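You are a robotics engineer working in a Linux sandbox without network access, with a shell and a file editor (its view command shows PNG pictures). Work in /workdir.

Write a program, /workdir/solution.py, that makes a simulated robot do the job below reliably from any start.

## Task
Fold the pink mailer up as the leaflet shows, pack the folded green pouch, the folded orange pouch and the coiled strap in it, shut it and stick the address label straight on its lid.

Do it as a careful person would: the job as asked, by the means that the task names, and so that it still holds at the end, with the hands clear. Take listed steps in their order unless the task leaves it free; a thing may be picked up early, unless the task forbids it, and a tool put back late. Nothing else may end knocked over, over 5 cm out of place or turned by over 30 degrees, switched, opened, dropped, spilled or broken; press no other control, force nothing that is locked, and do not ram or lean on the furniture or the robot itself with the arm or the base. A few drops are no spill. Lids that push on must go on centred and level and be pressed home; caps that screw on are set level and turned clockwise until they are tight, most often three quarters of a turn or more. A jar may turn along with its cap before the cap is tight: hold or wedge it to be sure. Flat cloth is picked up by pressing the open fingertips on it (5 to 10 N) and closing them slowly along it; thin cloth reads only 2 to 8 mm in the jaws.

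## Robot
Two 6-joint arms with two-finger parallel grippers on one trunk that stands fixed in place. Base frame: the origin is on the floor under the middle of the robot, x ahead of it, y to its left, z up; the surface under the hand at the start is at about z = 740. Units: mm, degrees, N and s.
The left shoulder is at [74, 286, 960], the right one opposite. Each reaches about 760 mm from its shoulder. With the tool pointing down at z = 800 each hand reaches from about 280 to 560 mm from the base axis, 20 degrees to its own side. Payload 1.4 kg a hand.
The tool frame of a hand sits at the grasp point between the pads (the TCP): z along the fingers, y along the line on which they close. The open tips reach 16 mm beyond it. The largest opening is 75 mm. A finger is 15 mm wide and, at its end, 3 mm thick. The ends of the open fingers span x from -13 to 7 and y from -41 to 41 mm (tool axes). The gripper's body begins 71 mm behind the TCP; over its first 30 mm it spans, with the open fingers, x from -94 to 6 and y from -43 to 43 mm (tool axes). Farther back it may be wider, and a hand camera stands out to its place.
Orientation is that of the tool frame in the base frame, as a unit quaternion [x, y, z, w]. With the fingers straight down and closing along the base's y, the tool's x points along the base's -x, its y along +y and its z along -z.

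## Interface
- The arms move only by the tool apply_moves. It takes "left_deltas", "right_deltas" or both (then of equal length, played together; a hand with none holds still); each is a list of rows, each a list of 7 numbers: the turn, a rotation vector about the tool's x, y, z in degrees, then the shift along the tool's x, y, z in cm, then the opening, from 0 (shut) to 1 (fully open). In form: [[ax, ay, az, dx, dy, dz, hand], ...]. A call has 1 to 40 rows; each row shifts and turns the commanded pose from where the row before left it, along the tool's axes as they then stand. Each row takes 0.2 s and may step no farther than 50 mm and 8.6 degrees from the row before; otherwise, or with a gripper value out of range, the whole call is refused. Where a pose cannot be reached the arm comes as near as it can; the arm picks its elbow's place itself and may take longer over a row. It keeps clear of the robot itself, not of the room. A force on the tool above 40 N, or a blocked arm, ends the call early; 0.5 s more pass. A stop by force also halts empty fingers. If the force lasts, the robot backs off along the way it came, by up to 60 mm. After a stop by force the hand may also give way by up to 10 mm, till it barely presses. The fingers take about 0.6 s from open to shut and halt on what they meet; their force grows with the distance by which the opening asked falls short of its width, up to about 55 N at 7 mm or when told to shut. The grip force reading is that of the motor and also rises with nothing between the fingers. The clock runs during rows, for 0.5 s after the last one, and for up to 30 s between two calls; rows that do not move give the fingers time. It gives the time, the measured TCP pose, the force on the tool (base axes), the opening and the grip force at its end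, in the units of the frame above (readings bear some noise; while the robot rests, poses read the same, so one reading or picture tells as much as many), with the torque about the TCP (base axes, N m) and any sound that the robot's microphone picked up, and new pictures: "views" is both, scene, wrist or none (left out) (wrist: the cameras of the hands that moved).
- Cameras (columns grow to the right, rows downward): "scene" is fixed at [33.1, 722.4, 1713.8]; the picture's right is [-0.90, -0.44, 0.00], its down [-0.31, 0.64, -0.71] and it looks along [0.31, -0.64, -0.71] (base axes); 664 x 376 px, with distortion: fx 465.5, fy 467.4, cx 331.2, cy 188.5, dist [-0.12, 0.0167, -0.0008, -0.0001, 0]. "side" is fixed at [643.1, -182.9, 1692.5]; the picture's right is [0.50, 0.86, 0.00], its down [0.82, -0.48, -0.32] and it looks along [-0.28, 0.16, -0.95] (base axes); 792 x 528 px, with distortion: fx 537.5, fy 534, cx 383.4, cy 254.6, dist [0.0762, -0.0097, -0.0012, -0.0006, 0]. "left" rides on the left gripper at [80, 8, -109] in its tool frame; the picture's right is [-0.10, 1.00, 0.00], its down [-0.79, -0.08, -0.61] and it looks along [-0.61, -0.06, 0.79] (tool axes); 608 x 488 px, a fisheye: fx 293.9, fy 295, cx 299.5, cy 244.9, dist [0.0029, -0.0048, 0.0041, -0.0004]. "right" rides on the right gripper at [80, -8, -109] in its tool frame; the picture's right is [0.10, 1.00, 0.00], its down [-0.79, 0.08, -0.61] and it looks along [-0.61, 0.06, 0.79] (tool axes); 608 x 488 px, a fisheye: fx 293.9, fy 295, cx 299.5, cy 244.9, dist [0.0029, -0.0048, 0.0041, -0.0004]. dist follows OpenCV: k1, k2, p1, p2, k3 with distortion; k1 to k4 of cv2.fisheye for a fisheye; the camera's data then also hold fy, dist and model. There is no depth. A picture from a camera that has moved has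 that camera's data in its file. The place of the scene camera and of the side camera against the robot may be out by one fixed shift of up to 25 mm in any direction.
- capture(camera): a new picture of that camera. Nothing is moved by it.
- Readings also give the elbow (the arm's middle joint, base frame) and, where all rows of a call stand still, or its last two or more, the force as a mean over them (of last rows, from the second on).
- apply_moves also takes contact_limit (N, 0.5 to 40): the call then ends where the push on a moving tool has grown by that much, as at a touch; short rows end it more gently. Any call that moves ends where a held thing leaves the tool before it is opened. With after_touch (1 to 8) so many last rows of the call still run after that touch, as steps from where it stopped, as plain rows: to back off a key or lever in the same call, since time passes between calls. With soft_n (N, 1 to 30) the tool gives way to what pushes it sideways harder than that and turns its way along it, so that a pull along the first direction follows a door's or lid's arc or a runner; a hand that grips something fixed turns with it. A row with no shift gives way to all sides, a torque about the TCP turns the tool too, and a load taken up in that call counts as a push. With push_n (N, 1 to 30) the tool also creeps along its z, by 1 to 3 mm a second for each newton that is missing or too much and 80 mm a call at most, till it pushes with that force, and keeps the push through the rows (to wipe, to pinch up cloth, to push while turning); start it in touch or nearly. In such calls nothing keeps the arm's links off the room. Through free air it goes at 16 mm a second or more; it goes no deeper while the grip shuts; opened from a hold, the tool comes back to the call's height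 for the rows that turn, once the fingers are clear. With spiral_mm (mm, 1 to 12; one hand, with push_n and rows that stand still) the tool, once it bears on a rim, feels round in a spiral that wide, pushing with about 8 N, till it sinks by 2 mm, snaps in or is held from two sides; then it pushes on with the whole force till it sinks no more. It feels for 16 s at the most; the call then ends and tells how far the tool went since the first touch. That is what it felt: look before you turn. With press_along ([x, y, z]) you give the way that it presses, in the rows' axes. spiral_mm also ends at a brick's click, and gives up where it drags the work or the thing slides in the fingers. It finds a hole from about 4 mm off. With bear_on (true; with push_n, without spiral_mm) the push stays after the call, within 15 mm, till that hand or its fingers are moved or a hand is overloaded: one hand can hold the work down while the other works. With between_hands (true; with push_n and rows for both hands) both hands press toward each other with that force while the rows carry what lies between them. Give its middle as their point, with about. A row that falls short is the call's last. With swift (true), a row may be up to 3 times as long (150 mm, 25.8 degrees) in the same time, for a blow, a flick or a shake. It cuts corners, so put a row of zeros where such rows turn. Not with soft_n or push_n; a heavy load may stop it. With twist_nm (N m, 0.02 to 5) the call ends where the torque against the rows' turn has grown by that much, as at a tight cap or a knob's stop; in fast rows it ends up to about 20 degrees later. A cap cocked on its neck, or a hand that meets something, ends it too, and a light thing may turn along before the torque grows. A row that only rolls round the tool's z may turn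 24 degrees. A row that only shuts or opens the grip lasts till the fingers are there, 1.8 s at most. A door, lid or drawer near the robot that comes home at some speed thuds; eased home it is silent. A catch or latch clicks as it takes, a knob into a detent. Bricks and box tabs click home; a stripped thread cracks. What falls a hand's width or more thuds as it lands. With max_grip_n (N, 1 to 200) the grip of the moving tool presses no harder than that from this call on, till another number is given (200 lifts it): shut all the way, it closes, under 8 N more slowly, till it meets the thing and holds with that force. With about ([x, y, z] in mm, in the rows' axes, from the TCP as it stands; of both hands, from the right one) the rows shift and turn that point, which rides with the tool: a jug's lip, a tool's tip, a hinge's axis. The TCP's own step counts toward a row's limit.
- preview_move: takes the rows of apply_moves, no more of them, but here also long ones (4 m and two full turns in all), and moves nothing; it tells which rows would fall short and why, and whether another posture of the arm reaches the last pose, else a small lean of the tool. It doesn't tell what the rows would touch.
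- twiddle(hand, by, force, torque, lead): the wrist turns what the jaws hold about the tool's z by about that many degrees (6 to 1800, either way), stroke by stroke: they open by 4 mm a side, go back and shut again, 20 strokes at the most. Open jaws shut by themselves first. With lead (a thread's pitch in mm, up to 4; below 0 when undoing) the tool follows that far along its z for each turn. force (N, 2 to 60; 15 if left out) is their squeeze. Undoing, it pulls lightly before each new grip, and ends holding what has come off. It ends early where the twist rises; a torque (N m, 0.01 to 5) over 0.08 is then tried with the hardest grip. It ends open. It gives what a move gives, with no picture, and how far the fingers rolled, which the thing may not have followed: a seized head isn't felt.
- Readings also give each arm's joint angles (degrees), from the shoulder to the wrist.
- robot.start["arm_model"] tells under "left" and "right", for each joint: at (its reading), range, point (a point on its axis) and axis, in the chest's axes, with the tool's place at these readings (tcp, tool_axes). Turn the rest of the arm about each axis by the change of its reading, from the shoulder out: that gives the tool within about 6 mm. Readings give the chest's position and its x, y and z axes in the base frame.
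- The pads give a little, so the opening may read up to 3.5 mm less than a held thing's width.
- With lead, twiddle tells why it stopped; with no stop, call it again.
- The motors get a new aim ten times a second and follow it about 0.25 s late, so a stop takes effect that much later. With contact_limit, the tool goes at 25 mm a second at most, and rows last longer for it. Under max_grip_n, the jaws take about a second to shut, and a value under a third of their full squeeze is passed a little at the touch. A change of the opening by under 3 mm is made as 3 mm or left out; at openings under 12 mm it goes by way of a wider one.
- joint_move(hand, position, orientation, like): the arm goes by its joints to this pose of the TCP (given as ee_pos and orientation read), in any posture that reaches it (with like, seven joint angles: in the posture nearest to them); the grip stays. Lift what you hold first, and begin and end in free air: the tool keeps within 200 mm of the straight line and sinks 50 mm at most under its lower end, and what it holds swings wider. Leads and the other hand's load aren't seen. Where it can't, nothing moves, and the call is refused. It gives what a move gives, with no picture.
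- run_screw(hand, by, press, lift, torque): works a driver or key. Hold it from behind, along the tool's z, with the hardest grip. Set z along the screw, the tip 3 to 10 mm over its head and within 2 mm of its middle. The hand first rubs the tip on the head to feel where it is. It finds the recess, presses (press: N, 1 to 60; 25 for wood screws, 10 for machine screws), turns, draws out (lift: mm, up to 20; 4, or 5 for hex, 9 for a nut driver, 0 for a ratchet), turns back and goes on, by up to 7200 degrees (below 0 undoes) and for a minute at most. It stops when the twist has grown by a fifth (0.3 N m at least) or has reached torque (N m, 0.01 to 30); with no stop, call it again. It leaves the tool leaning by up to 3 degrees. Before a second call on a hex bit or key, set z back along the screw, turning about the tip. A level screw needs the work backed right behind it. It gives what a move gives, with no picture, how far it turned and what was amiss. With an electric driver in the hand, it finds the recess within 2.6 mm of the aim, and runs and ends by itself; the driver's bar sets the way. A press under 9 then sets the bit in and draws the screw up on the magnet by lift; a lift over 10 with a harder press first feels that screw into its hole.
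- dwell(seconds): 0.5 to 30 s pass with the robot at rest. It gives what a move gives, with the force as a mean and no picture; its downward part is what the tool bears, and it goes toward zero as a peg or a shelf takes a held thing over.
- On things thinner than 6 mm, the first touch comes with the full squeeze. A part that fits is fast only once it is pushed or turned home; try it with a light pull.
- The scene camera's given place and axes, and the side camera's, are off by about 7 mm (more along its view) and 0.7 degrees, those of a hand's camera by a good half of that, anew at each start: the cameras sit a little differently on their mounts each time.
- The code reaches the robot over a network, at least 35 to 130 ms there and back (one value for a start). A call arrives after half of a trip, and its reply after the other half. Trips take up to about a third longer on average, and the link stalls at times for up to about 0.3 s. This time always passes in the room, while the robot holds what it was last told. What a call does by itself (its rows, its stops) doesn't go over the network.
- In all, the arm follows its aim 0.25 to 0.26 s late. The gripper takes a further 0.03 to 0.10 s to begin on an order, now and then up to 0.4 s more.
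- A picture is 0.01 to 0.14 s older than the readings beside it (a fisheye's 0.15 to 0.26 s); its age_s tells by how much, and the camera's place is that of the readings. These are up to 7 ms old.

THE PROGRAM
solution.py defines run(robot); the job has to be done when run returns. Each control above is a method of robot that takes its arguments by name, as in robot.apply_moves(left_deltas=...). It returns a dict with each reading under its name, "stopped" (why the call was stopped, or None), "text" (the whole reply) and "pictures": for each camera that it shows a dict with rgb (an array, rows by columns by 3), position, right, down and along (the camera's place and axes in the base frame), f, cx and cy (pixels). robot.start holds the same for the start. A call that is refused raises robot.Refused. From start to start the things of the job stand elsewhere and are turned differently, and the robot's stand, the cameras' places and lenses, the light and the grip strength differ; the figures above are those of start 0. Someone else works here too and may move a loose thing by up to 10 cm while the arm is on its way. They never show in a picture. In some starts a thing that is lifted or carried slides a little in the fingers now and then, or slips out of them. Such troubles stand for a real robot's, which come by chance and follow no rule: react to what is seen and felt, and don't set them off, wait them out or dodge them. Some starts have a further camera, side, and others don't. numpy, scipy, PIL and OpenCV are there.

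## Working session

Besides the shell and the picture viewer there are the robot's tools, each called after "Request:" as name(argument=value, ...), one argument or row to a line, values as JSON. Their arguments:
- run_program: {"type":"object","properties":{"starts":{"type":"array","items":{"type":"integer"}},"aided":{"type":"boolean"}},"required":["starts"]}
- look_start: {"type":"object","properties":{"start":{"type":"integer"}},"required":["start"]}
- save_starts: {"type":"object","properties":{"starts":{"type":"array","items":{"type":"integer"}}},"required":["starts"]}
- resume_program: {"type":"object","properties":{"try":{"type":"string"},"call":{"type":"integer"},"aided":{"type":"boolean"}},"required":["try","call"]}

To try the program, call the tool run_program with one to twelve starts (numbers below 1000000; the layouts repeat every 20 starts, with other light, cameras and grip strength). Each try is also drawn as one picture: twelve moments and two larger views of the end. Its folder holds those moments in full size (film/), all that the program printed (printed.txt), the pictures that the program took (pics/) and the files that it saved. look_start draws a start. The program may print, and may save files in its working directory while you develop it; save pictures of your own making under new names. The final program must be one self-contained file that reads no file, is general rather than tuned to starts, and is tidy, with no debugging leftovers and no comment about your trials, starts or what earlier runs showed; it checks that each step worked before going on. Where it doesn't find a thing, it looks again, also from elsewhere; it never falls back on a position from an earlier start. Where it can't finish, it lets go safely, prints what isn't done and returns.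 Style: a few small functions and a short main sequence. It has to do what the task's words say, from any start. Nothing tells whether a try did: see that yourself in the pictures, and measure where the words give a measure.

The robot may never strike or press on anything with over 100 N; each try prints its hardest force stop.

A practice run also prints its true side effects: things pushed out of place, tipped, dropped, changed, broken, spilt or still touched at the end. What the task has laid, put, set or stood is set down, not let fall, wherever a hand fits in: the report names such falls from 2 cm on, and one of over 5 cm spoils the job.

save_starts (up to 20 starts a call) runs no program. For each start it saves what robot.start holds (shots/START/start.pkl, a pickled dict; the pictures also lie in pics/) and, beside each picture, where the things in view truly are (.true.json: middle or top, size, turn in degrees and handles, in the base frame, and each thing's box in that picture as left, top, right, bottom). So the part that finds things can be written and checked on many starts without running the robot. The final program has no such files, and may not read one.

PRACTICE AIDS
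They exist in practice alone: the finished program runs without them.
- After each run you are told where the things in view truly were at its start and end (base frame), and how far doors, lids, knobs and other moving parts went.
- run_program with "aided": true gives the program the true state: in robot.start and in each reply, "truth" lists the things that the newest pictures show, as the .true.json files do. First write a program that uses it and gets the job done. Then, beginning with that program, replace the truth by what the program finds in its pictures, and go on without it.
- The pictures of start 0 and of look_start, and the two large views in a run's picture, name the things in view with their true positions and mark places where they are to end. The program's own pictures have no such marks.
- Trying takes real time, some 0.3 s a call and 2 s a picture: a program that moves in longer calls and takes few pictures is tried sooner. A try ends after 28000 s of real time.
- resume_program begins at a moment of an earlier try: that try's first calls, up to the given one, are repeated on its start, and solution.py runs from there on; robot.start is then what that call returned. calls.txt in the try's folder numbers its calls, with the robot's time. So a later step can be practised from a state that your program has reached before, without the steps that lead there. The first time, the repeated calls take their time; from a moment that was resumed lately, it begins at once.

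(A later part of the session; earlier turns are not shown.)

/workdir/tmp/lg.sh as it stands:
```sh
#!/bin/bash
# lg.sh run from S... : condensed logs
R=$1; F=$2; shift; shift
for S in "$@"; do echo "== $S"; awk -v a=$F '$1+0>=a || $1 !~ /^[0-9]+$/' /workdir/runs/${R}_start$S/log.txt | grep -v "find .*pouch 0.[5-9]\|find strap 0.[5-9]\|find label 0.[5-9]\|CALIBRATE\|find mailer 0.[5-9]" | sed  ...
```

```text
truly, at the end (base frame, mm): pink mailer middle [481.0, -13.0, 741.0], turned -76.0 degrees; folded green pouch middle [482.0, 8.0, 752.0], turned -75.0 degrees; folded orange pouch middle [479.0, 7.0, 770.0], turned -75.0 degrees; coiled strap middle [508.0, -67.0, 752.0], turned 83.0 degrees; address label middle [445.0, 348.0, 815.0], turned -122.0 degrees; pink mailer left lid wing middle [457.0, 67.0, 816.0], turned to 93.4 degrees (shut 90.0, open 0.0); pink mailer left wall top middle [458.0, 77.0, 803.0], turned to 82.4 degrees (shut 90.0, open 0.0); pink mailer right lid wing middle [498.0, -94.0, 816.0], turned to 95.1 degrees (shut 90.0, open 0.0); pink mailer right wall top middle [504.0, -103.0, 803.0], turned to 82.7 degrees (shut 90.0, open 0.0); pink mailer left outer wall middle [457.0, 80.0, 772.0], turned to 89.6 degrees (shut 90.0, open 0.0); pink mailer left inner wall middle [459.0, 73.0, 773.0], turned to 96.9 degrees (shut 90.0, open 0.0); pink mailer right front ear middle [474.0, -110.0, 770.0], turned to 89.5 degrees (shut 90.0, open 0.0); pink mailer tuck flap middle [422.0, -28.0, 857.0], turned to 53.2 degrees (shut 90.0, open 0.0); pink mailer right outer wall middle [505.0, -106.0, 772.0], turned to 89.6 degrees (shut 90.0, open 0.0); pink mailer right inner wall middle [503.0, -99.0, 773.0], turned to 96.6 degrees (shut 90.0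, open 0.0); pink mailer lid middle [491.0, -11.0, 834.0], turned to 53.9 degrees (shut 90.0, open 0.0)
truly, parts that move: pink mailer front wall turns from 90 (shut) to 0 (open) degrees: 0 at the start, 0 to 155 on the way, 91 at the end; pink mailer right front ear turns from 90 (shut) to 0 (open) degrees: -0 at the start, -58.8 to 154.2 on the way, 89.5 at the end; pink mailer left front ear turns from 90 (shut) to 0 (open) degrees: -0 at the start, -58.8 to 150.1 on the way, 89.5 at the end; pink mailer right outer wall turns from 90 (shut) to 0 (open) degrees: -0 at the start, -0.1 to 90.4 on the way, 89.6 at the end; pink mailer back wall turns from 90 (shut) to 0 (open) degrees: -0 at the start, -0 to 149.3 on the way, 91.2 at the end; pink mailer left outer wall turns from 90 (shut) to 0 (open) degrees: -0 at the start, -0.1 to 90.5 on the way, 89.6 at the end; pink mailer right wall top turns from 90 (shut) to 0 (open) degrees: 0 at the start, 0 to 98.4 on the way, 82.7 at the end; pink mailer left wall top turns from 90 (shut) to 0 (open) degrees: 0 at the start, 0 to 98.6 on the way, 82.4 at the end
Stopped: could not shut the lid. Not done: close mailer, label mailer.

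start 11: the program ran to its end; ended at 555 s after 334 calls; force stops 0; side effects: none; picture: runs/082_start11/film.png
truly, at the start (base frame, mm): pink mailer middle [441.0, 37.0, 741.0], turned -71.0 degrees; folded green pouch middle [677.0, -193.0, 749.0], turned -27.0 degrees; pink mailer inside top [445.0, 39.0, 743.0], turned -71.0 degrees; folded orange pouch middle [480.0, -387.0, 749.0], turned -152.0 degrees; coiled strap middle [487.0, -268.0, 749.0], turned -118.0 degrees; address label middle [625.0, 338.0, 815.0], turned -78.0 degrees; pink mailer left inner wall middle [377.0, 220.0, 741.0], turned to 0.0 degrees (shut 90.0, open 0.0); pink mailer left wall top middle [388.0, 189.0, 741.0], turned to 0.0 degrees (shut 90.0, open 0.0); pink mailer left outer wall middle [399.0, 157.0, 741.0], turned to -0.0 degrees (shut 90.0, open 0.0); pink mailer left front ear middle [321.0, 119.0, 741.0], turned to -0.0 degrees (shut 90.0, open 0.0); pink mailer left back ear middle [483.0, 177.0, 741.0], turned to 0.0 degrees (shut 90.0, open 0.0)
truly, at the end (base frame, mm): pink mailer middle [401.0, 20.0, 741.0], turned -89.0 degrees; folded green pouch middle [451.0, -493.0, 749.0], turned 2.0 degrees; pink mailer inside top [405.0, 20.0, 743.0], turned -89.0 degrees; folded orange pouch middle [480.0, -387.0, 749.0], turned -152.0 degrees; coiled strap middle [376.0, -335.0, 749.0], turned -73.0 degrees; address label middle [625.0, 338.0, 815.0], turned -78.0 degrees; pink mailer left inner wall middle [396.0, 213.0, 746.0], turned to 8.3 degrees (shut 90.0, open 0.0); pink mailer right front ear middle [318.0, -100.0, 742.0], turned to 0.0 degrees (shut 90.0, open 0.0); pink mailer right inner wall middle [406.0, -173.0, 749.0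], turned to 15.1 degrees (shut 90.0, open 0.0); pink mailer left wall top middle [397.0, 180.0, 742.0], turned to 0.7 degrees (shut 90.0, open 0.0); pink mailer left front ear middle [312.0, 135.0, 743.0], turned to 1.1 degrees (shut 90.0, open 0.0); pink mailer left lid wing middle [480.0, 129.0, 855.0], turned to 0.0 degrees (shut 90.0, open 0.0); pink mailer right wall top middle [405.0, -141.0, 742.0], turned to -0.2 degrees (shut 90.0, open 0.0); pink mailer left outer wall middle [398.0, 146.0, 742.0], turned to 0.0 degrees (shut 90.0, open 0.0); pink mailer right outer wall middle [404.0, -107.0, 742.0], turned to 0.0 degrees (shut 90.0, open 0.0); pink mailer right lid wing middle [485.0, -85.0, 855.0], turned to 0.1 degrees (shut 90.0, open 0.0)
truly, parts that move: pink mailer left inner wall turns from 90 (shut) to 0 (open) degrees: 0 at the start, 0 to 26.3 on the way, 8.3 at the end; pink mailer left wall top turns from 90 (shut) to 0 (open) degrees: 0 at the start, 0 to 14.7 on the way, 0.7 at the end; pink mailer left outer wall turns from 90 (shut) to 0 (open) degrees: -0 at the start, -0.1 to 1.7 on the way, 0 at the end; pink mailer left front ear turns from 90 (shut) to 0 (open) degrees: -0 at the start, -0 to 1.6 on the way, 1.1 at the end; pink mailer left back ear turns from 90 (shut) to 0 (open) degrees: 0 at the start, -32 to 6.1 on the way, -14 at the end; pink mailer right front ear turns from 90 (shut) to 0 (open) degrees: -0 at the start, -0 to -0 on the way, 0 at the end; pink mailer right inner wall turns from 90 (shut) to 0 (open) degrees: 0 at the start, -0.2 to 36.8 on the way, 15.1 at the end; pink mailer right wall top turns from 90 (shut) to 0 (open) degrees: 0 at the start, -0.2 to 0.7 on the way, -0.2 at the end
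lift the front wall: the fingers slid over the card's edge
Stopped: could not lift the front wall. Not done: fold walls, fold sides, pack, close mailer, label mailer.

start 12: the program ran to its end; ended at 563 s after 343 calls; force stops 1, the hardest at 40 N; side effects: none; picture: runs/082_start12/film.png
truly, at the start (base frame, mm): pink mailer middle [342.0, 41.0, 741.0], turned -82.0 degrees; folded green pouch middle [376.0, -414.0, 749.0], turned 169.0 degrees; pink mailer inside top [346.0, 41.0, 743.0], turned -82.0 degrees; folded orange pouch middle [498.0, -323.0, 749.0], turned 3.0 degrees; coiled strap middle [363.0, -241.0, 749.0], turned -155.0 degrees; address label middle [516.0, 321.0, 815.0], turned -85.0 degrees; pink mailer front wall middle [256.0, 29.0, 741.0], turned to -0.0 degrees (shut 90.0, open 0.0); pink mailer left front ear middle [242.0, 146.0, 741.0], turned to -0.0 degrees (shut 90.0, open 0.0); pink mailer left outer wall middle [326.0, 166.0, 741.0], turned to -0.0 degrees (shut 90.0, open 0.0); pink mailer right front ear middle [273.0, -87.0, 741.0], turned to -0.0 degrees (shut 90.0, open 0.0); pink mailer left wall top middle [321.0, 200.0, 741.0], turned to 0.0 degrees (shut 90.0, open 0.0); pink mailer back wall middle [429.0, 52.0, 741.0], turned to -0.0 degrees (shut 90.0, open 0.0); pink mailer right outer wall middle [359.0, -85.0, 741.0], turned to -0.0 degrees (shut 90.0, open 0.0); pink mailer left back ear middle [412.0, 169.0, 741.0], turned to 0.0 degrees (shut 90.0, open 0.0); pink mailer left inner wall middle [317.0, 233.0, 741.0], turned to 0.0 degrees (shut 90.0, open 0.0); pink mailer right wall top middle [364.0, -118.0, 741.0], turned to 0.0 degrees (shut 90.0, open 0.0)
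truly, at the end (base frame, mm): pink mailer middle [409.0, -5.0, 741.0], turned -82.0 degrees; folded green pouch middle [376.0, -414.0, 749.0], turned 169.0 degrees; pink mailer inside top [413.0, -4.0, 743.0], turned -82.0 degrees; folded orange pouch middle [498.0, -323.0, 749.0], turned 3.0 degrees; coiled strap middle [481.0, -436.0, 749.0], turned -124.0 degrees; address label middle [516.0, 321.0, 815.0], turned -85.0 degrees; pink mailer left front ear middle [361.0, 87.0, 773.0], turned to 79.0 degrees (shut 90.0, open 0.0); pink mailer left inner wall middle [382.0, 187.0, 746.0], turned to 8.6 degrees (shut 90.0, open 0.0); pink mailer right front ear middle [388.0, -102.0, 773.0], turned to 88.2 degrees (shut 90.0, open 0.0); pink mailer left lid wing middle [474.0, 113.0, 856.0], turned to 0.0 degrees (shut 90.0, open 0.0); pink mailer left wall top middle [387.0, 154.0, 742.0], turned to 0.2 degrees (shut 90.0, open 0.0); pink mailer left outer wall middle [392.0, 121.0, 742.0], turned to 0.0 degrees (shut 90.0, open 0.0); pink mailer right inner wall middle [436.0, -196.0, 746.0], turned to 8.8 degrees (shut 90.0, open 0.0); pink mailer right wall top middle [432.0, -163.0, 742.0], turned to 0.4 degrees (shut 90.0, open 0.0); pink mailer right outer wall middle [427.0, -130.0, 742.0], turned to 0.0 degrees (shut 90.0, open 0.0); pink mailer right lid wing middle [504.0, -99.0, 856.0], turned to 0.0 degrees (shut 90.0, open 0.0)
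truly, parts that move: pink mailer front wall turns from 90 (shut) to 0 (open) degrees: -0 at the start, -0 to 157.3 on the way, 84.5 at the end; pink mailer left front ear turns from 90 (shut) to 0 (open) degrees: -0 at the start, -66.2 to 148.7 on the way, 79 at the end; pink mailer left outer wall turns from 90 (shut) to 0 (open) degrees: -0 at the start, -0.1 to 1.6 on the way, 0 at the end; pink mailer right front ear turns from 90 (shut) to 0 (open) degrees: -0 at the start, -62.9 to 158 on the way, 88.2 at the end; pink mailer left wall top turns from 90 (shut) to 0 (open) degrees: 0 at the start, 0 to 14.5 on the way, 0.2 at the end; pink mailer back wall turns from 90 (shut) to 0 (open) degrees: -0 at the start, -0 to 154.9 on the way, 77.9 at the end; pink mailer right outer wall turns from 90 (shut) to 0 (open) degrees: -0 at the start, -0.1 to 0.1 on the way, 0 at the end; pink mailer left back ear turns from 90 (shut) to 0 (open) degrees: 0 at the start, -53.2 to 7.9 on the way, -25.7 at the end
fold the ears in: stopped in row 4 (left hand): the force on the tool passed its limit at 40 N (the readings are from after the stop); the commanded pose is now the measured one
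Stopped: could not fold the ears in. Not done: fold sides, pack, close mailer, label mailer.

start 13: the program ran to its end; ended at 1028 s after 605 calls; force stops 0; side effects: none; picture: runs/082_start13/film.png
truly, at the start (base frame, mm): pink mailer middle [328.0, 44.0, 741.0], turned -49.0 degrees; folded green pouch middle [425.0, -292.0, 749.0], turned -15.0 degrees; pink mailer inside top [331.0, 46.0, 743.0], turned -49.0 degrees; folded orange pouch middle [245.0, -319.0, 749.0], turned 27.0 degrees; coiled strap middle [283.0, -223.0, 749.0], turned -165.0 degrees; address label middle [467.0, 376.0, 815.0], turned -89.0 degrees; pink mailer right front ear middle [340.0, -101.0, 741.0], turned to -0.0 degrees (shut 90.0, open 0.0); pink mailer right inner wall middle [455.0, -102.0, 741.0], turned to 0.0 degrees (shut 90.0, open 0.0); pink mailer right wall top middle [433.0, -77.0, 741.0], turned to 0.0 degrees (shut 90.0, open 0.0); pink mailer right outer wall middle [411.0, -52.0, 741.0], turned to -0.0 degrees (shut 90.0, open 0.0); pink mailer left outer wall middle [245.0, 139.0, 741.0], turned to -0.0 degrees (shut 90.0, open 0.0); pink mailer left front ear middle [186.0, 76.0, 741.0], turned to -0.0 degrees (shut 90.0, open 0.0); pink mailer left wall top middle [222.0, 165.0, 741.0], turned to 0.0 degrees (shut 90.0, open 0.0); pink mailer front wall middle [262.0, -13.0, 741.0], turned to 0.0 degrees (shut 90.0, open 0.0); pink mailer left back ear middle [315.0, 188.0, 741.0], turned to 0.0 degrees (shut 90.0, open 0.0); pink mailer left inner wall middle [200.0, 190.0, 741.0], turned to 0.0 degrees (shut 90.0, open 0.0)
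truly, at the end (base frame, mm): pink mailer middle [420.0, 12.0, 741.0], turned -82.0 degrees; folded green pouch middle [420.0, 34.0, 752.0], turned 95.0 degrees; pink mailer inside top [424.0, 12.0, 743.0], turned -82.0 degrees; folded orange pouch middle [423.0, 33.0, 770.0], turned 100.0 degrees; coiled strap middle [438.0, -41.0, 752.0], turned 53.0 degrees; address label middle [467.0, 376.0, 815.0], turned -89.0 degrees; pink mailer left lid wing middle [441.0, 97.0, 857.0], turned to 98.2 degrees (shut 90.0, open 0.0); pink mailer right lid wing middle [465.0, -66.0, 857.0], turned to 92.8 degrees (shut 90.0, open 0.0); pink mailer left wall top middle [407.0, 104.0, 803.0], turned to 85.3 degrees (shut 90.0, open 0.0); pink mailer right wall top middle [434.0, -80.0, 803.0], turned to 82.8 degrees (shut 90.0, open 0.0); pink mailer tuck flap middle [448.0, 16.0, 921.0], turned to 69.0 degrees (shut 90.0, open 0.0); pink mailer left outer wall middle [406.0, 107.0, 772.0], turned to 89.6 degrees (shut 90.0, open 0.0); pink mailer left inner wall middle [407.0, 100.0, 773.0], turned to 94.0 degrees (shut 90.0, open 0.0); pink mailer right front ear middle [402.0, -84.0, 771.0], turned to 89.5 degrees (shut 90.0, open 0.0); pink mailer right outer wall middle [434.0, -83.0, 772.0], turned to 89.6 degrees (shut 90.0, open 0.0); pink mailer right inner wall middle [433.0, -76.0, 773.0], turned to 96.5 degrees (shut 90.0, open 0.0)
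truly, parts that move: pink mailer right front ear turns from 90 (shut) to 0 (open) degrees: -0 at the start, -51.8 to 158.7 on the way, 89.5 at the end; pink mailer right inner wall turns from 90 (shut) to 0 (open) degrees: 0 at the start, 0 to 110 on the way, 96.5 at the end; pink mailer right wall top turns from 90 (shut) to 0 (open) degrees: 0 at the start, 0 to 98 on the way, 82.8 at the end; pink mailer right outer wall turns from 90 (shut) to 0 (open) degrees: -0 at the start, -0.1 to 90.4 on the way, 89.6 at the end; pink mailer left outer wall turns from 90 (shut) to 0 (open) degrees: -0 at the start, -0.1 to 90.4 on the way, 89.6 at the end; pink mailer left front ear turns from 90 (shut) to 0 (open) degrees: -0 at the start, -51.8 to 152.4 on the way, 89.5 at the end; pink mailer left wall top turns from 90 (shut) to 0 (open) degrees: 0 at the start, 0 to 98.8 on the way, 85.3 at the end; pink mailer front wall turns from 90 (shut) to 0 (open) degrees: 0 at the start, -0.1 to 153 on the way, 89.6 at the end
lift the front wall: the fingers slid over the card's edge
Stopped: could not fold the tuck. Not done: close mailer, label mailer.

start 14: the program ran to its end; ended at 1007 s after 595 calls; force stops 0; side effects: none; picture: runs/082_start14/film.png
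truly, at the start (base frame, mm): pink mailer middle [431.0, 176.0, 741.0], turned -72.0 degrees; folded green pouch middle [508.0, -114.0, 749.0], turned 164.0 degrees; pink mailer inside top [435.0, 177.0, 743.0], turned -72.0 degrees; folded orange pouch middle [662.0, -55.0, 749.0], turned 115.0 degrees; coiled strap middle [311.0, -196.0, 749.0], turned 137.0 degrees; address label middle [676.0, 428.0, 815.0], turned -87.0 degrees; pink mailer left front ear middle [313.0, 262.0, 741.0], turned to -0.0 degrees (shut 90.0, open 0.0); pink mailer front wall middle [348.0, 150.0, 741.0], turned to 0.0 degrees (shut 90.0, open 0.0); pink mailer left outer wall middle [392.0, 297.0, 741.0], turned to -0.0 degrees (shut 90.0, open 0.0); pink mailer left wall top middle [382.0, 329.0, 741.0], turned to 0.0 degrees (shut 90.0, open 0.0); pink mailer left inner wall middle [372.0, 361.0, 741.0], turned to 0.0 degrees (shut 90.0, open 0.0); pink mailer left back ear middle [477.0, 314.0, 741.0], turned to 0.0 degrees (shut 90.0, open 0.0); pink mailer back wall middle [514.0, 203.0, 741.0], turned to -0.0 degrees (shut 90.0, open 0.0); pink mailer right front ear middle [385.0, 38.0, 741.0], turned to -0.0 degrees (shut 90.0, open 0.0); pink mailer right outer wall middle [469.0, 56.0, 741.0], turned to -0.0 degrees (shut 90.0, open 0.0); pink mailer right wall top middle [479.0, 23.0, 741.0], turned to 0.0 degrees (shut 90.0, open 0.0)
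truly, at the end (base frame, mm): pink mailer middle [427.0, 5.0, 741.0], turned -86.0 degrees; folded green pouch middle [435.0, 27.0, 752.0], turned -88.0 degrees; pink mailer inside top [431.0, 5.0, 743.0], turned -86.0 degrees; folded orange pouch middle [431.0, 27.0, 770.0], turned -85.0 degrees; coiled strap middle [441.0, -48.0, 752.0], turned -48.0 degrees; address label middle [424.0, -20.0, 802.0], turned -87.0 degrees; pink mailer left wall top middle [421.0, 97.0, 803.0], turned to 86.9 degrees (shut 90.0, open 0.0); pink mailer right wall top middle [434.0, -88.0, 803.0], turned to 86.0 degrees (shut 90.0, open 0.0); pink mailer left outer wall middle [420.0, 100.0, 772.0], turned to 89.6 degrees (shut 90.0, open 0.0); pink mailer right front ear middle [403.0, -90.0, 771.0], turned to 89.5 degrees (shut 90.0, open 0.0); pink mailer left lid wing middle [422.0, 88.0, 778.0], turned to 92.7 degrees (shut 90.0, open 0.0); pink mailer left inner wall middle [421.0, 93.0, 773.0], turned to 92.4 degrees (shut 90.0, open 0.0); pink mailer left front ear middle [389.0, 95.0, 771.0], turned to 89.5 degrees (shut 90.0, open 0.0); pink mailer right outer wall middle [435.0, -91.0, 772.0], turned to 89.6 degrees (shut 90.0, open 0.0); pink mailer right lid wing middle [434.0, -80.0, 778.0], turned to 89.6 degrees (shut 90.0, open 0.0); pink mailer right inner wall middle [434.0, -84.0, 773.0], turned to 93.3 degrees (shut 90.0, open 0.0)
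truly, parts that move: pink mailer left front ear turns from 90 (shut) to 0 (open) degrees: -0 at the start, -50.3 to 153 on the way, 89.5 at the end; pink mailer front wall turns from 90 (shut) to 0 (open) degrees: 0 at the start, -0.4 to 152.5 on the way, 89.2 at the end; pink mailer left outer wall turns from 90 (shut) to 0 (open) degrees: -0 at the start, -0.1 to 90.4 on the way, 89.6 at the end; pink mailer left wall top turns from 90 (shut) to 0 (open) degrees: 0 at the start, 0 to 98.6 on the way, 86.9 at the end; pink mailer left inner wall turns from 90 (shut) to 0 (open) degrees: 0 at the start, 0 to 110 on the way, 92.4 at the end; pink mailer left back ear turns from 90 (shut) to 0 (open) degrees: 0 at the start, -30.7 to 150.5 on the way, 89.5 at the end; pink mailer back wall turns from 90 (shut) to 0 (open) degrees: -0 at the start, -0 to 148.9 on the way, 91.2 at the end; pink mailer right front ear turns from 90 (shut) to 0 (open) degrees: -0 at the start, -50.3 to 156.8 on the way, 89.5 at the end
The mailer is folded, packed, shut and labelled.

start 15: the program ran to its end; ended at 1164 s after 650 calls; force stops 0; side effects: none; picture: runs/082_start15/film.png
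truly, at the start (base frame, mm): pink mailer middle [380.0, 85.0, 741.0], turned -78.0 degrees; folded green pouch middle [600.0, -187.0, 749.0], turned 40.0 degrees; pink mailer inside top [384.0, 86.0, 743.0], turned -78.0 degrees; folded orange pouch middle [467.0, -198.0, 749.0], turned -178.0 degrees; coiled strap middle [599.0, -76.0, 749.0], turned 105.0 degrees; address label middle [617.0, 423.0, 815.0], turned -97.0 degrees; pink mailer left outer wall middle [353.0, 208.0, 741.0], turned to -0.0 degrees (shut 90.0, open 0.0); pink mailer left wall top middle [346.0, 241.0, 741.0], turned to 0.0 degrees (shut 90.0, open 0.0); pink mailer left front ear middle [271.0, 181.0, 741.0], turned to -0.0 degrees (shut 90.0, open 0.0); pink mailer left back ear middle [439.0, 218.0, 741.0], turned to 0.0 degrees (shut 90.0, open 0.0); pink mailer left inner wall middle [339.0, 274.0, 741.0], turned to 0.0 degrees (shut 90.0, open 0.0); pink mailer front wall middle [295.0, 66.0, 741.0], turned to 0.0 degrees (shut 90.0, open 0.0); pink mailer back wall middle [465.0, 104.0, 741.0], turned to -0.0 degrees (shut 90.0, open 0.0); pink mailer left lid wing middle [526.0, 226.0, 741.0], turned to 0.0 degrees (shut 90.0, open 0.0); pink mailer lid middle [549.0, 122.0, 741.0], turned to -0.0 degrees (shut 90.0, open 0.0); pink mailer right outer wall middle [407.0, -39.0, 741.0], turned to -0.0 degrees (shut 90.0, open 0.0)
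truly, at the end (base frame, mm): pink mailer middle [405.0, 15.0, 741.0], turned -85.0 degrees; folded green pouch middle [486.0, -446.0, 749.0], turned 13.0 degrees; pink mailer inside top [409.0, 15.0, 743.0], turned -85.0 degrees; folded orange pouch middle [462.0, -331.0, 749.0], turned -153.0 degrees; coiled strap middle [352.0, -335.0, 749.0], turned 129.0 degrees; address label middle [617.0, 423.0, 815.0], turned -97.0 degrees; pink mailer left wall top middle [397.0, 107.0, 803.0], turned to 83.1 degrees (shut 90.0, open 0.0); pink mailer right front ear middle [365.0, -106.0, 771.0], turned to 13.8 degrees (shut 90.0, open 0.0); pink mailer left lid wing middle [454.0, 127.0, 858.0], turned to 1.0 degrees (shut 90.0, open 0.0); pink mailer left outer wall middle [396.0, 111.0, 772.0], turned to 89.6 degrees (shut 90.0, open 0.0); pink mailer left inner wall middle [397.0, 103.0, 773.0], turned to 96.2 degrees (shut 90.0, open 0.0); pink mailer right inner wall middle [423.0, -177.0, 750.0], turned to 12.6 degrees (shut 90.0, open 0.0); pink mailer right lid wing middle [474.0, -86.0, 858.0], turned to 0.0 degrees (shut 90.0, open 0.0); pink mailer right wall top middle [420.0, -145.0, 742.0], turned to 2.8 degrees (shut 90.0, open 0.0); pink mailer right outer wall middle [417.0, -111.0, 742.0], turned to 0.0 degrees (shut 90.0, open 0.0); pink mailer right back ear middle [446.0, -78.0, 771.0], turned to 81.1 degrees (shut 90.0, open 0.0)
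truly, parts that move: pink mailer left outer wall turns from 90 (shut) to 0 (open) degrees: -0 at the start, -0.1 to 91 on the way, 89.6 at the end; pink mailer left wall top turns from 90 (shut) to 0 (open) degrees: 0 at the start, 0 to 83.2 on the way, 83.1 at the end; pink mailer left front ear turns from 90 (shut) to 0 (open) degrees: -0 at the start, -30.6 to 154.6 on the way, 89.5 at the end; pink mailer left back ear turns from 90 (shut) to 0 (open) degrees: 0 at the start, -52.2 to 152.8 on the way, 89.5 at the end; pink mailer left inner wall turns from 90 (shut) to 0 (open) degrees: 0 at the start, 0 to 107.4 on the way, 96.2 at the end; pink mailer front wall turns from 90 (shut) to 0 (open) degrees: 0 at the start, -0.5 to 147.7 on the way, 88.2 at the end; pink mailer back wall turns from 90 (shut) to 0 (open) degrees: -0 at the start, -0 to 154.6 on the way, 88.4 at the end; pink mailer left lid wing turns from 90 (shut) to 0 (open) degrees: 0 at the start, 0 to 11.1 on the way, 1 at the end
lift the front wall: the fingers slid over the card's edge
roll a side over: could not lift a side
roll a side over: could not lift a side
roll a side over: could not lift a side
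roll a side over: could not lift a side
Stopped: could not roll a side over. Not done: fold sides, pack, close mailer, label mailer.

start 16: the program ran to its end; ended at 1149 s after 640 calls; force stops 1, the hardest at 41 N; side effects: none; picture: runs/082_start16/film.png
truly, at the start (base frame, mm): pink mailer middle [354.0, 82.0, 741.0], turned -103.0 degrees; folded green pouch middle [510.0, -167.0, 749.0], turned -38.0 degrees; pink mailer inside top [358.0, 81.0, 743.0], turned -103.0 degrees; folded orange pouch middle [474.0, -340.0, 749.0], turned 120.0 degrees; coiled strap middle [265.0, -231.0, 749.0], turned 19.0 degrees; address label middle [471.0, 352.0, 815.0], turned -121.0 degrees; pink mailer right inner wall middle [311.0, -106.0, 741.0], turned to 0.0 degrees (shut 90.0, open 0.0); pink mailer left outer wall middle [383.0, 206.0, 741.0], turned to -0.0 degrees (shut 90.0, open 0.0); pink mailer right wall top middle [318.0, -74.0, 741.0], turned to 0.0 degrees (shut 90.0, open 0.0); pink mailer left wall top middle [390.0, 239.0, 741.0], turned to 0.0 degrees (shut 90.0, open 0.0); pink mailer left front ear middle [297.0, 216.0, 741.0], turned to -0.0 degrees (shut 90.0, open 0.0); pink mailer right outer wall middle [326.0, -41.0, 741.0], turned to -0.0 degrees (shut 90.0, open 0.0); pink mailer left inner wall middle [398.0, 271.0, 741.0], turned to 0.0 degrees (shut 90.0, open 0.0); pink mailer left back ear middle [464.0, 178.0, 741.0], turned to 0.0 degrees (shut 90.0, open 0.0); pink mailer front wall middle [270.0, 102.0, 741.0], turned to 0.0 degrees (shut 90.0, open 0.0); pink mailer right back ear middle [411.0, -51.0, 741.0], turned to 0.0 degrees (shut 90.0, open 0.0)
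truly, at the end (base frame, mm): pink mailer middle [425.0, -12.0, 741.0], turned -86.0 degrees; folded green pouch middle [393.0, -434.0, 749.0], turned 10.0 degrees; pink mailer inside top [429.0, -12.0, 743.0], turned -86.0 degrees; folded orange pouch middle [487.0, -361.0, 749.0], turned -158.0 degrees; coiled strap middle [319.0, -359.0, 749.0], turned 127.0 degrees; address label middle [471.0, 352.0, 815.0], turned -121.0 degrees; pink mailer right front ear middle [372.0, -134.0, 770.0], turned to 5.7 degrees (shut 90.0, open 0.0); pink mailer left front ear middle [357.0, 100.0, 771.0], turned to 7.9 degrees (shut 90.0, open 0.0); pink mailer left inner wall middle [413.0, 178.0, 755.0], turned to 8.4 degrees (shut 90.0, open 0.0); pink mailer left wall top middle [415.0, 147.0, 742.0], turned to 14.2 degrees (shut 90.0, open 0.0); pink mailer right inner wall middle [438.0, -205.0, 747.0], turned to 8.2 degrees (shut 90.0, open 0.0); pink mailer left outer wall middle [417.0, 114.0, 742.0], turned to 0.0 degrees (shut 90.0, open 0.0); pink mailer right wall top middle [436.0, -172.0, 742.0], turned to 1.7 degrees (shut 90.0, open 0.0); pink mailer left lid wing middle [514.0, 101.0, 851.0], turned to 0.0 degrees (shut 90.0, open 0.0); pink mailer left back ear middle [462.0, 85.0, 777.0], turned to 85.6 degrees (shut 90.0, open 0.0); pink mailer right outer wall middle [434.0, -139.0, 742.0], turned to 0.3 degrees (shut 90.0, open 0.0)
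truly, parts that move: pink mailer right inner wall turns from 90 (shut) to 0 (open) degrees: 0 at the start, 0 to 25.4 on the way, 8.2 at the end; pink mailer left outer wall turns from 90 (shut) to 0 (open) degrees: -0 at the start, -0.5 to 1.7 on the way, 0 at the end; pink mailer right wall top turns from 90 (shut) to 0 (open) degrees: 0 at the start, 0 to 15.2 on the way, 1.7 at the end; pink mailer left wall top turns from 90 (shut) to 0 (open) degrees: 0 at the start, 0 to 15.6 on the way, 14.2 at the end; pink mailer left front ear turns from 90 (shut) to 0 (open) degrees: -0 at the start, -27.9 to 22.1 on the way, 7.9 at the end; pink mailer right outer wall turns from 90 (shut) to 0 (open) degrees: -0 at the start, -0.2 to 0.4 on the way, 0.3 at the end; pink mailer left inner wall turns from 90 (shut) to 0 (open) degrees: 0 at the start, -0.1 to 23.7 on the way, 8.4 at the end; pink mailer left back ear turns from 90 (shut) to 0 (open) degrees: 0 at the start, -32.7 to 153.7 on the way, 85.6 at the end
fold the ears in: stopped in row 4 (left hand): the force on the tool passed its limit at 41 N (the readings are from after the stop); the commanded pose is now the measured one
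roll a side over: could not lift a side
roll a side over: could not lift a side
roll a side over: could not lift a side
roll a side over: could not lift a side
Stopped: could not roll a side over. Not done: fold sides, pack, close mailer, label mailer.

start 17: the program ran to its end; ended at 1077 s after 581 calls; force stops 0; side effects: none; picture: runs/082_start17/film.png
truly, at the start (base frame, mm): pink mailer middle [432.0, 53.0, 741.0], turned -83.0 degrees; folded green pouch middle [533.0, -237.0, 749.0], turned -147.0 degrees; pink mailer inside top [436.0, 53.0, 743.0], turned -83.0 degrees; folded orange pouch middle [525.0, -388.0, 749.0], turned -115.0 degrees; coiled strap middle [322.0, -145.0, 749.0], turned -45.0 degrees; address label middle [642.0, 353.0, 815.0], turned -117.0 degrees; pink mailer right inner wall middle [455.0, -139.0, 741.0], turned to 0.0 degrees (shut 90.0, open 0.0); pink mailer right front ear middle [361.0, -74.0, 741.0], turned to -0.0 degrees (shut 90.0, open 0.0); pink mailer right wall top middle [451.0, -106.0, 741.0], turned to 0.0 degrees (shut 90.0, open 0.0); pink mailer right outer wall middle [447.0, -73.0, 741.0], turned to -0.0 degrees (shut 90.0, open 0.0); pink mailer right back ear middle [531.0, -53.0, 741.0], turned to 0.0 degrees (shut 90.0, open 0.0); pink mailer left inner wall middle [408.0, 245.0, 741.0], turned to 0.0 degrees (shut 90.0, open 0.0); pink mailer front wall middle [346.0, 42.0, 741.0], turned to 0.0 degrees (shut 90.0, open 0.0); pink mailer left wall top middle [412.0, 212.0, 741.0], turned to 0.0 degrees (shut 90.0, open 0.0); pink mailer left front ear middle [332.0, 159.0, 741.0], turned to -0.0 degrees (shut 90.0, open 0.0); pink mailer left outer wall middle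 [416.0, 178.0, 741.0], turned to -0.0 degrees (shut 90.0, open 0.0)
truly, at the end (base frame, mm): pink mailer middle [425.0, 5.0, 741.0], turned -85.0 degrees; folded green pouch middle [420.0, -344.0, 749.0], turned -155.0 degrees; pink mailer inside top [429.0, 5.0, 743.0], turned -85.0 degrees; folded orange pouch middle [525.0, -388.0, 749.0], turned -115.0 degrees; coiled strap middle [318.0, -385.0, 749.0], turned 0.0 degrees; address label middle [642.0, 353.0, 815.0], turned -117.0 degrees; pink mailer right front ear middle [373.0, -118.0, 770.0], turned to 6.1 degrees (shut 90.0, open 0.0); pink mailer left front ear middle [355.0, 115.0, 771.0], turned to 16.6 degrees (shut 90.0, open 0.0); pink mailer left inner wall middle [407.0, 195.0, 754.0], turned to 10.3 degrees (shut 90.0, open 0.0); pink mailer left wall top middle [410.0, 165.0, 742.0], turned to 11.6 degrees (shut 90.0, open 0.0); pink mailer right inner wall middle [443.0, -187.0, 748.0], turned to 12.4 degrees (shut 90.0, open 0.0); pink mailer left lid wing middle [507.0, 120.0, 852.0], turned to 0.1 degrees (shut 90.0, open 0.0); pink mailer left outer wall middle [413.0, 131.0, 742.0], turned to 0.0 degrees (shut 90.0, open 0.0); pink mailer right wall top middle [440.0, -155.0, 742.0], turned to 0.8 degrees (shut 90.0, open 0.0); pink mailer left back ear middle [461.0, 104.0, 778.0], turned to 83.6 degrees (shut 90.0, open 0.0); pink mailer right outer wall middle [437.0, -121.0, 742.0], turned to 0.0 degrees (shut 90.0, open 0.0)
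truly, parts that move: pink mailer right inner wall turns from 90 (shut) to 0 (open) degrees: 0 at the start, 0 to 32.5 on the way, 12.4 at the end; pink mailer right front ear turns from 90 (shut) to 0 (open) degrees: -0 at the start, -38.6 to 8.7 on the way, 6.1 at the end; pink mailer right wall top turns from 90 (shut) to 0 (open) degrees: 0 at the start, 0 to 6.4 on the way, 0.8 at the end; pink mailer right outer wall turns from 90 (shut) to 0 (open) degrees: -0 at the start, -0.1 to -0 on the way, 0 at the end; pink mailer right back ear turns from 90 (shut) to 0 (open) degrees: 0 at the start, -10 to 143.6 on the way, 80.2 at the end; pink mailer left inner wall turns from 90 (shut) to 0 (open) degrees: 0 at the start, 0 to 25.5 on the way, 10.3 at the end; pink mailer front wall turns from 90 (shut) to 0 (open) degrees: 0 at the start, 0 to 149.5 on the way, 71 at the end; pink mailer left wall top turns from 90 (shut) to 0 (open) degrees: 0 at the start, 0 to 14.6 on the way, 11.6 at the end
fold the back wall: the finger slid off the back wall
roll a side over: could not lift a side
roll a side over: could not lift a side
roll a side over: could not lift a side
roll a side over: could not lift a side
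Stopped: could not roll a side over. Not done: fold sides, pack, close mailer, label mailer.

start 18: the program ran to its end; ended at 1049 s after 594 calls; force stops 0; side effects: none; picture: runs/082_start18/film.png
truly, at the start (base frame, mm): pink mailer middle [214.0, 204.0, 741.0], turned -100.0 degrees; folded green pouch middle [400.0, -127.0, 749.0], turned 40.0 degrees; pink mailer inside top [218.0, 203.0, 743.0], turned -100.0 degrees; folded orange pouch middle [253.0, -200.0, 749.0], turned 75.0 degrees; coiled strap middle [281.0, -27.0, 749.0], turned 30.0 degrees; address label middle [400.0, 443.0, 815.0], turned -69.0 degrees; pink mailer left back ear middle [319.0, 305.0, 741.0], turned to 0.0 degrees (shut 90.0, open 0.0); pink mailer right back ear middle [278.0, 74.0, 741.0], turned to 0.0 degrees (shut 90.0, open 0.0); pink mailer right inner wall middle [181.0, 13.0, 741.0], turned to 0.0 degrees (shut 90.0, open 0.0); pink mailer right wall top middle [187.0, 46.0, 741.0], turned to 0.0 degrees (shut 90.0, open 0.0); pink mailer left lid wing middle [403.0, 279.0, 741.0], turned to 0.0 degrees (shut 90.0, open 0.0); pink mailer left wall top middle [242.0, 362.0, 741.0], turned to 0.0 degrees (shut 90.0, open 0.0); pink mailer left outer wall middle [236.0, 329.0, 741.0], turned to -0.0 degrees (shut 90.0, open 0.0); pink mailer right outer wall middle [192.0, 80.0, 741.0], turned to -0.0 degrees (shut 90.0, open 0.0); pink mailer left inner wall middle [248.0, 395.0, 741.0], turned to 0.0 degrees (shut 90.0, open 0.0); label feeder middle [440.0, 458.0, 777.0], turned -69.0 degrees
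truly, at the end (base frame, mm): pink mailer middle [387.0, 30.0, 741.0], turned -85.0 degrees; folded green pouch middle [392.0, 53.0, 752.0], turned 98.0 degrees; pink mailer inside top [390.0, 31.0, 743.0], turned -85.0 degrees; folded orange pouch middle [394.0, 55.0, 770.0], turned 97.0 degrees; coiled strap middle [402.0, -19.0, 752.0], turned 144.0 degrees; address label middle [386.0, 8.0, 802.0], turned -86.0 degrees; pink mailer left wall top middle [378.0, 123.0, 803.0], turned to 87.9 degrees (shut 90.0, open 0.0); pink mailer right wall top middle [395.0, -62.0, 803.0], turned to 84.5 degrees (shut 90.0, open 0.0); pink mailer left outer wall middle [378.0, 126.0, 772.0], turned to 89.5 degrees (shut 90.0, open 0.0); pink mailer right outer wall middle [396.0, -65.0, 772.0], turned to 89.6 degrees (shut 90.0, open 0.0); pink mailer left lid wing middle [379.0, 113.0, 778.0], turned to 93.1 degrees (shut 90.0, open 0.0); pink mailer left front ear middle [346.0, 119.0, 771.0], turned to 89.5 degrees (shut 90.0, open 0.0); pink mailer left inner wall middle [378.0, 119.0, 773.0], turned to 91.4 degrees (shut 90.0, open 0.0); pink mailer right lid wing middle [395.0, -53.0, 778.0], turned to 92.8 degrees (shut 90.0, open 0.0); pink mailer right inner wall middle [395.0, -58.0, 773.0], turned to 94.8 degrees (shut 90.0, open 0.0); pink mailer left back ear middle [409.0, 125.0, 770.0], turned to 89.5 degrees (shut 90.0, open 0.0)
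truly, parts that move: pink mailer left back ear turns from 90 (shut) to 0 (open) degrees: 0 at the start, -46.3 to 154 on the way, 89.5 at the end; pink mailer right back ear turns from 90 (shut) to 0 (open) degrees: 0 at the start, -46.3 to 149.2 on the way, 89.5 at the end; pink mailer right inner wall turns from 90 (shut) to 0 (open) degrees: 0 at the start, 0 to 109.1 on the way, 94.8 at the end; pink mailer right wall top turns from 90 (shut) to 0 (open) degrees: 0 at the start, 0 to 98.8 on the way, 84.5 at the end; pink mailer left lid wing turns from 90 (shut) to 0 (open) degrees: 0 at the start, 0 to 164 on the way, 93.1 at the end; pink mailer left wall top turns from 90 (shut) to 0 (open) degrees: 0 at the start, 0 to 98.4 on the way, 87.9 at the end; pink mailer left outer wall turns from 90 (shut) to 0 (open) degrees: -0 at the start, -0.1 to 90.5 on the way, 89.5 at the end; pink mailer right outer wall turns from 90 (shut) to 0 (open) degrees: -0 at the start, -0.1 to 90.5 on the way, 89.6 at the end
The mailer is folded, packed, shut and labelled.

start 19: the program ran to its end; ended at 1197 s after 682 calls; force stops 1, the hardest at 40 N; side effects: none; picture: runs/082_start19/film.png
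truly, at the start (base frame, mm): pink mailer middle [395.0, 160.0, 741.0], turned -99.0 degrees; folded green pouch middle [588.0, -133.0, 749.0], turned -104.0 degrees; pink mailer inside top [399.0, 159.0, 743.0], turned -99.0 degrees; folded orange pouch middle [592.0, -265.0, 749.0], turned 10.0 degrees; coiled strap middle [493.0, -86.0, 749.0], turned 62.0 degrees; address label middle [516.0, 347.0, 815.0], turned -54.0 degrees; pink mailer front wall middle [309.0, 174.0, 741.0], turned to 0.0 degrees (shut 90.0, open 0.0); pink mailer left front ear middle [329.0, 289.0, 741.0], turned to -0.0 degrees (shut 90.0, open 0.0); pink mailer left outer wall middle [415.0, 285.0, 741.0], turned to -0.0 degrees (shut 90.0, open 0.0); pink mailer back wall middle [481.0, 146.0, 741.0], turned to -0.0 degrees (shut 90.0, open 0.0); pink mailer right front ear middle [291.0, 58.0, 741.0], turned to -0.0 degrees (shut 90.0, open 0.0); pink mailer right outer wall middle [374.0, 35.0, 741.0], turned to -0.0 degrees (shut 90.0, open 0.0); pink mailer left wall top middle [420.0, 318.0, 741.0], turned to 0.0 degrees (shut 90.0, open 0.0); pink mailer left back ear middle [498.0, 262.0, 741.0], turned to 0.0 degrees (shut 90.0, open 0.0); pink mailer left inner wall middle [426.0, 351.0, 741.0], turned to 0.0 degrees (shut 90.0, open 0.0); pink mailer right wall top middle [369.0, 2.0, 741.0], turned to 0.0 degrees (shut 90.0, open 0.0)
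truly, at the end (base frame, mm): pink mailer middle [438.0, 27.0, 741.0], turned -88.0 degrees; folded green pouch middle [398.0, -338.0, 749.0], turned -156.0 degrees; pink mailer inside top [442.0, 27.0, 743.0], turned -88.0 degrees; folded orange pouch middle [508.0, -332.0, 749.0], turned 27.0 degrees; coiled strap middle [452.0, -428.0, 749.0], turned 74.0 degrees; address label middle [516.0, 347.0, 815.0], turned -54.0 degrees; pink mailer left wall top middle [435.0, 119.0, 803.0], turned to 87.8 degrees (shut 90.0, open 0.0); pink mailer right front ear middle [387.0, -92.0, 771.0], turned to 7.0 degrees (shut 90.0, open 0.0); pink mailer left lid wing middle [487.0, 135.0, 858.0], turned to 0.7 degrees (shut 90.0, open 0.0); pink mailer right lid wing middle [493.0, -79.0, 858.0], turned to 0.3 degrees (shut 90.0, open 0.0); pink mailer left outer wall middle [435.0, 123.0, 772.0], turned to 89.5 degrees (shut 90.0, open 0.0); pink mailer left inner wall middle [436.0, 115.0, 773.0], turned to 91.5 degrees (shut 90.0, open 0.0); pink mailer right inner wall middle [443.0, -167.0, 746.0], turned to 10.1 degrees (shut 90.0, open 0.0); pink mailer right wall top middle [442.0, -134.0, 742.0], turned to -0.7 degrees (shut 90.0, open 0.0); pink mailer right outer wall middle [441.0, -100.0, 742.0], turned to 0.1 degrees (shut 90.0, open 0.0); pink mailer right back ear middle [473.0, -70.0, 771.0], turned to 79.1 degrees (shut 90.0, open 0.0)
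truly, parts that move: pink mailer front wall turns from 90 (shut) to 0 (open) degrees: 0 at the start, 0 to 146.4 on the way, 89 at the end; pink mailer left front ear turns from 90 (shut) to 0 (open) degrees: -0 at the start, -27.8 to 155.6 on the way, 89.5 at the end; pink mailer left outer wall turns from 90 (shut) to 0 (open) degrees: -0 at the start, -0.1 to 90.9 on the way, 89.5 at the end; pink mailer back wall turns from 90 (shut) to 0 (open) degrees: -0 at the start, -0 to 146.8 on the way, 88.4 at the end; pink mailer right front ear turns from 90 (shut) to 0 (open) degrees: -0 at the start, -27.8 to 10.3 on the way, 7 at the end; pink mailer right outer wall turns from 90 (shut) to 0 (open) degrees: -0 at the start, -1 to 2.9 on the way, 0.1 at the end; pink mailer left wall top turns from 90 (shut) to 0 (open) degrees: 0 at the start, 0 to 87.9 on the way, 87.8 at the end; pink mailer left back ear turns from 90 (shut) to 0 (open) degrees: 0 at the start, -23.9 to 148.2 on the way, 89.5 at the end
fold the back wall: the finger slid off the back wall
fold the ears in: stopped in row 4 (left hand): the force on the tool passed its limit at 40 N (the readings are from after the stop); the commanded pose is now the measured one
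lift a side: the fingers slid over the card's edge
roll a side over: could not lift a side
roll a side over: could not lift a side
roll a side over: could not lift a side
roll a side over: could not lift a side
Stopped: could not roll a side over. Not done: fold sides, pack, close mailer, label mailer.
```

```bash
cd /workdir
W=190 bash tmp/lg.sh 082 230 15 16 | grep -v "picked\|solve" | cut -c1-190 | head -70
```

```text
== 15
234 346 look (335,17,-85) err(-4,6,1) back=94 Rbe=-21 Lbe=-25
234 346 SHOVE -> (395,14,-91) err(-4,7,1) back=80 Lfe=0 Lbe=-25
242 359 LIFT_FRONT
257 393 TROUBLE the fingers slid over the card's edge
267 402 look (393,16,-91) err(-5,5,1) back=79
267 402 LIFT_FRONT -> (401,14,-86) err(-4,7,1) front=46 back=81 Linn=11
298 468 BEND_FRONT -> (400,13,-86) err(-3,6,1) front=115 Rinn=14 Rfe=-21[-14] Lfe=-25[-14]
314 498 FOLD_EARS 1 -> (400,13,-86) err(-3,6,1)
334 541 look (403,24,-83) err(-3,4,1) front=111 back=78 Rfe=86[14] Rbe=86 Lbe=-25
334 541 FOLD_EARS -1 -> (406,25,-83) err(-4,7,1) Rinn=13 Lfe=-16
354 582 look (407,21,-85) err(-3,5,1) front=113 back=73 Lfe=86 Lbe=86
354 582 ROLL_SIDE -1
354 582 PROP_SIDE -1 -> (411,22,-82) err(-4,9,4) front=109 back=74 Lout=42 Ltop=-2[1] Linn=13
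383 640 SEAT_SIDE -1
389 651 .. seat_side:1648 ['heard: click, click']
396 662 look (409,24,-83) err(-6,7,2) front=91 back=90 Ltop=90[83] Linn=90[96]
396 662 ROLL_SIDE 1
396 662 PROP_SIDE 1 -> (406,21,-84) err(-3,4,1) Rtop=2
410 693 PROP_SIDE 1 -> (406,20,-84) err(-3,5,1) Rout=2 Rtop=2
424 723 PROP_SIDE 1 -> (406,20,-84) err(-3,4,1) front=88 Rinn=14
439 754 PROP_SIDE 1 -> (406,19,-84) err(-2,5,1) front=89 Rout=1 Rinn=13
453 785 TROUBLE could not lift a side
459 787 look (407,19,-84) err(-2,5,1) Rinn=14 Rbe=86[81]
459 787 ROLL_SIDE 1
459 787 PROP_SIDE 1 -> (406,20,-84) err(-2,4,1) front=88
473 818 PROP_SIDE 1 -> (406,20,-84) err(-3,4,1)
487 848 PROP_SIDE 1 -> (407,20,-84) err(-3,4,1) front=89
501 879 PROP_SIDE 1 -> (407,19,-84) err(-3,4,1) front=88 Rout=2
515 909 TROUBLE could not lift a side
521 912 look (408,20,-84) err(-3,5,1) Rtop=-3[2] Rinn=19[12]
521 912 ROLL_SIDE 1
521 912 PROP_SIDE 1 -> (407,19,-84) err(-3,4,1) front=89 Rinn=20[12]
535 942 PROP_SIDE 1 -> (408,19,-84) err(-3,4,1)
549 973 PROP_SIDE 1 -> (408,19,-84) err(-3,4,1) front=88
564 1004 PROP_SIDE 1 -> (408,19,-84) err(-2,4,1) front=89
578 1034 TROUBLE could not lift a side
584 1037 look (409,18,-84) err(-2,5,1) front=88 Rtop=-6[2] Rinn=23[12]
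584 1037 ROLL_SIDE 1
584 1037 PROP_SIDE 1 -> (409,18,-84) err(-3,5,1)
598 1068 PROP_SIDE 1 -> (409,18,-84) err(-3,4,1) front=89 Rtop=-8[3]
612 1098 PROP_SIDE 1 -> (409,18,-84) err(-3,4,1) Rtop=-7[3]
626 1128 PROP_SIDE 1 -> (409,18,-84) err(-3,4,1)
640 1159 TROUBLE could not lift a side
646 1161 look (410,18,-84) err(-3,5,1) Rtop=-11[3] Rinn=27[13]
650 1164 END cpu 19 (410,18,-84) err(-3,5,1)

== 16
234 358 look (326,-3,-85) err(-5,-6,1) back=89 Rinn=11 Rbe=-12 Lbe=-25[-15]
234 358 SHOVE -> (393,-7,-91) err(-6,-5,1) back=77 Rbe=-13 Lfe=0 Lbe=-25
241 369 LIFT_FRONT -> (391,-6,-91) err(-5,-6,1) front=2 Linn=12[7]
262 412 LIFT_FRONT -> (394,-8,-88) err(-7,-5,1) front=9
288 466 LIFT_FRONT -> (401,-11,-84) err(-6,-3,1) front=46 Lbe=-25[-15]
309 508 BEND_FRONT -> (400,-11,-84) err(-7,-5,1) front=107 Rfe=-18[-13] Lfe=-24[-13]
327 541 FOLD_EARS 1 -> (400,-12,-84) err(-7,-5,1)
348 584 look (403,-3,-80) err(-8,-6,1) back=71 Rtop=0 Rfe=86[6] Rbe=86
348 584 FOLD_EARS -1 -> (405,-4,-80) err(-6,-5,1) front=106 Linn=14[7] Lfe=-14 Lbe=-13
355 596 .. fold_ear:1519 ['stopped in row 4 (left hand): the force on the tool passed its limit at 41 N']
355 596 TROUBLE stopped in row 4 (left hand): the force on the tool passed its limit at 41 N
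367 611 look (405,-4,-80) err(-7,-6,1) front=87 Linn=13[7] Lfe=-11 Lbe=-14
367 611 FOLD_EARS -1 -> (408,-6,-79) err(-5,-3,2) Lfe=-10 Lbe=-12
387 652 look (415,-11,-85) err(-5,-6,1) front=89 Lfe=86[8] Lbe=85
387 652 ROLL_SIDE -1
387 652 PROP_SIDE -1 -> (418,-10,-84) err(-6,-3,2) front=78 Lout=2 Ltop=3[10] Linn=13[8]
401 682 PROP_SIDE -1 -> (417,-9,-85) err(-6,-4,1) Lout=1 Linn=14[8]
415 712 PROP_SIDE -1 -> (419,-9,-85) err(-6,-3,1) Ltop=5[11]
429 742 PROP_SIDE -1 -> (419,-9,-85) err(-5,-4,1)
443 772 TROUBLE could not lift a side
449 775 look (416,-7,-85) err(-7,-6,1) front=64 Lout=2 Lfe=84[8] Lbe=86
449 775 ROLL_SIDE -1
```

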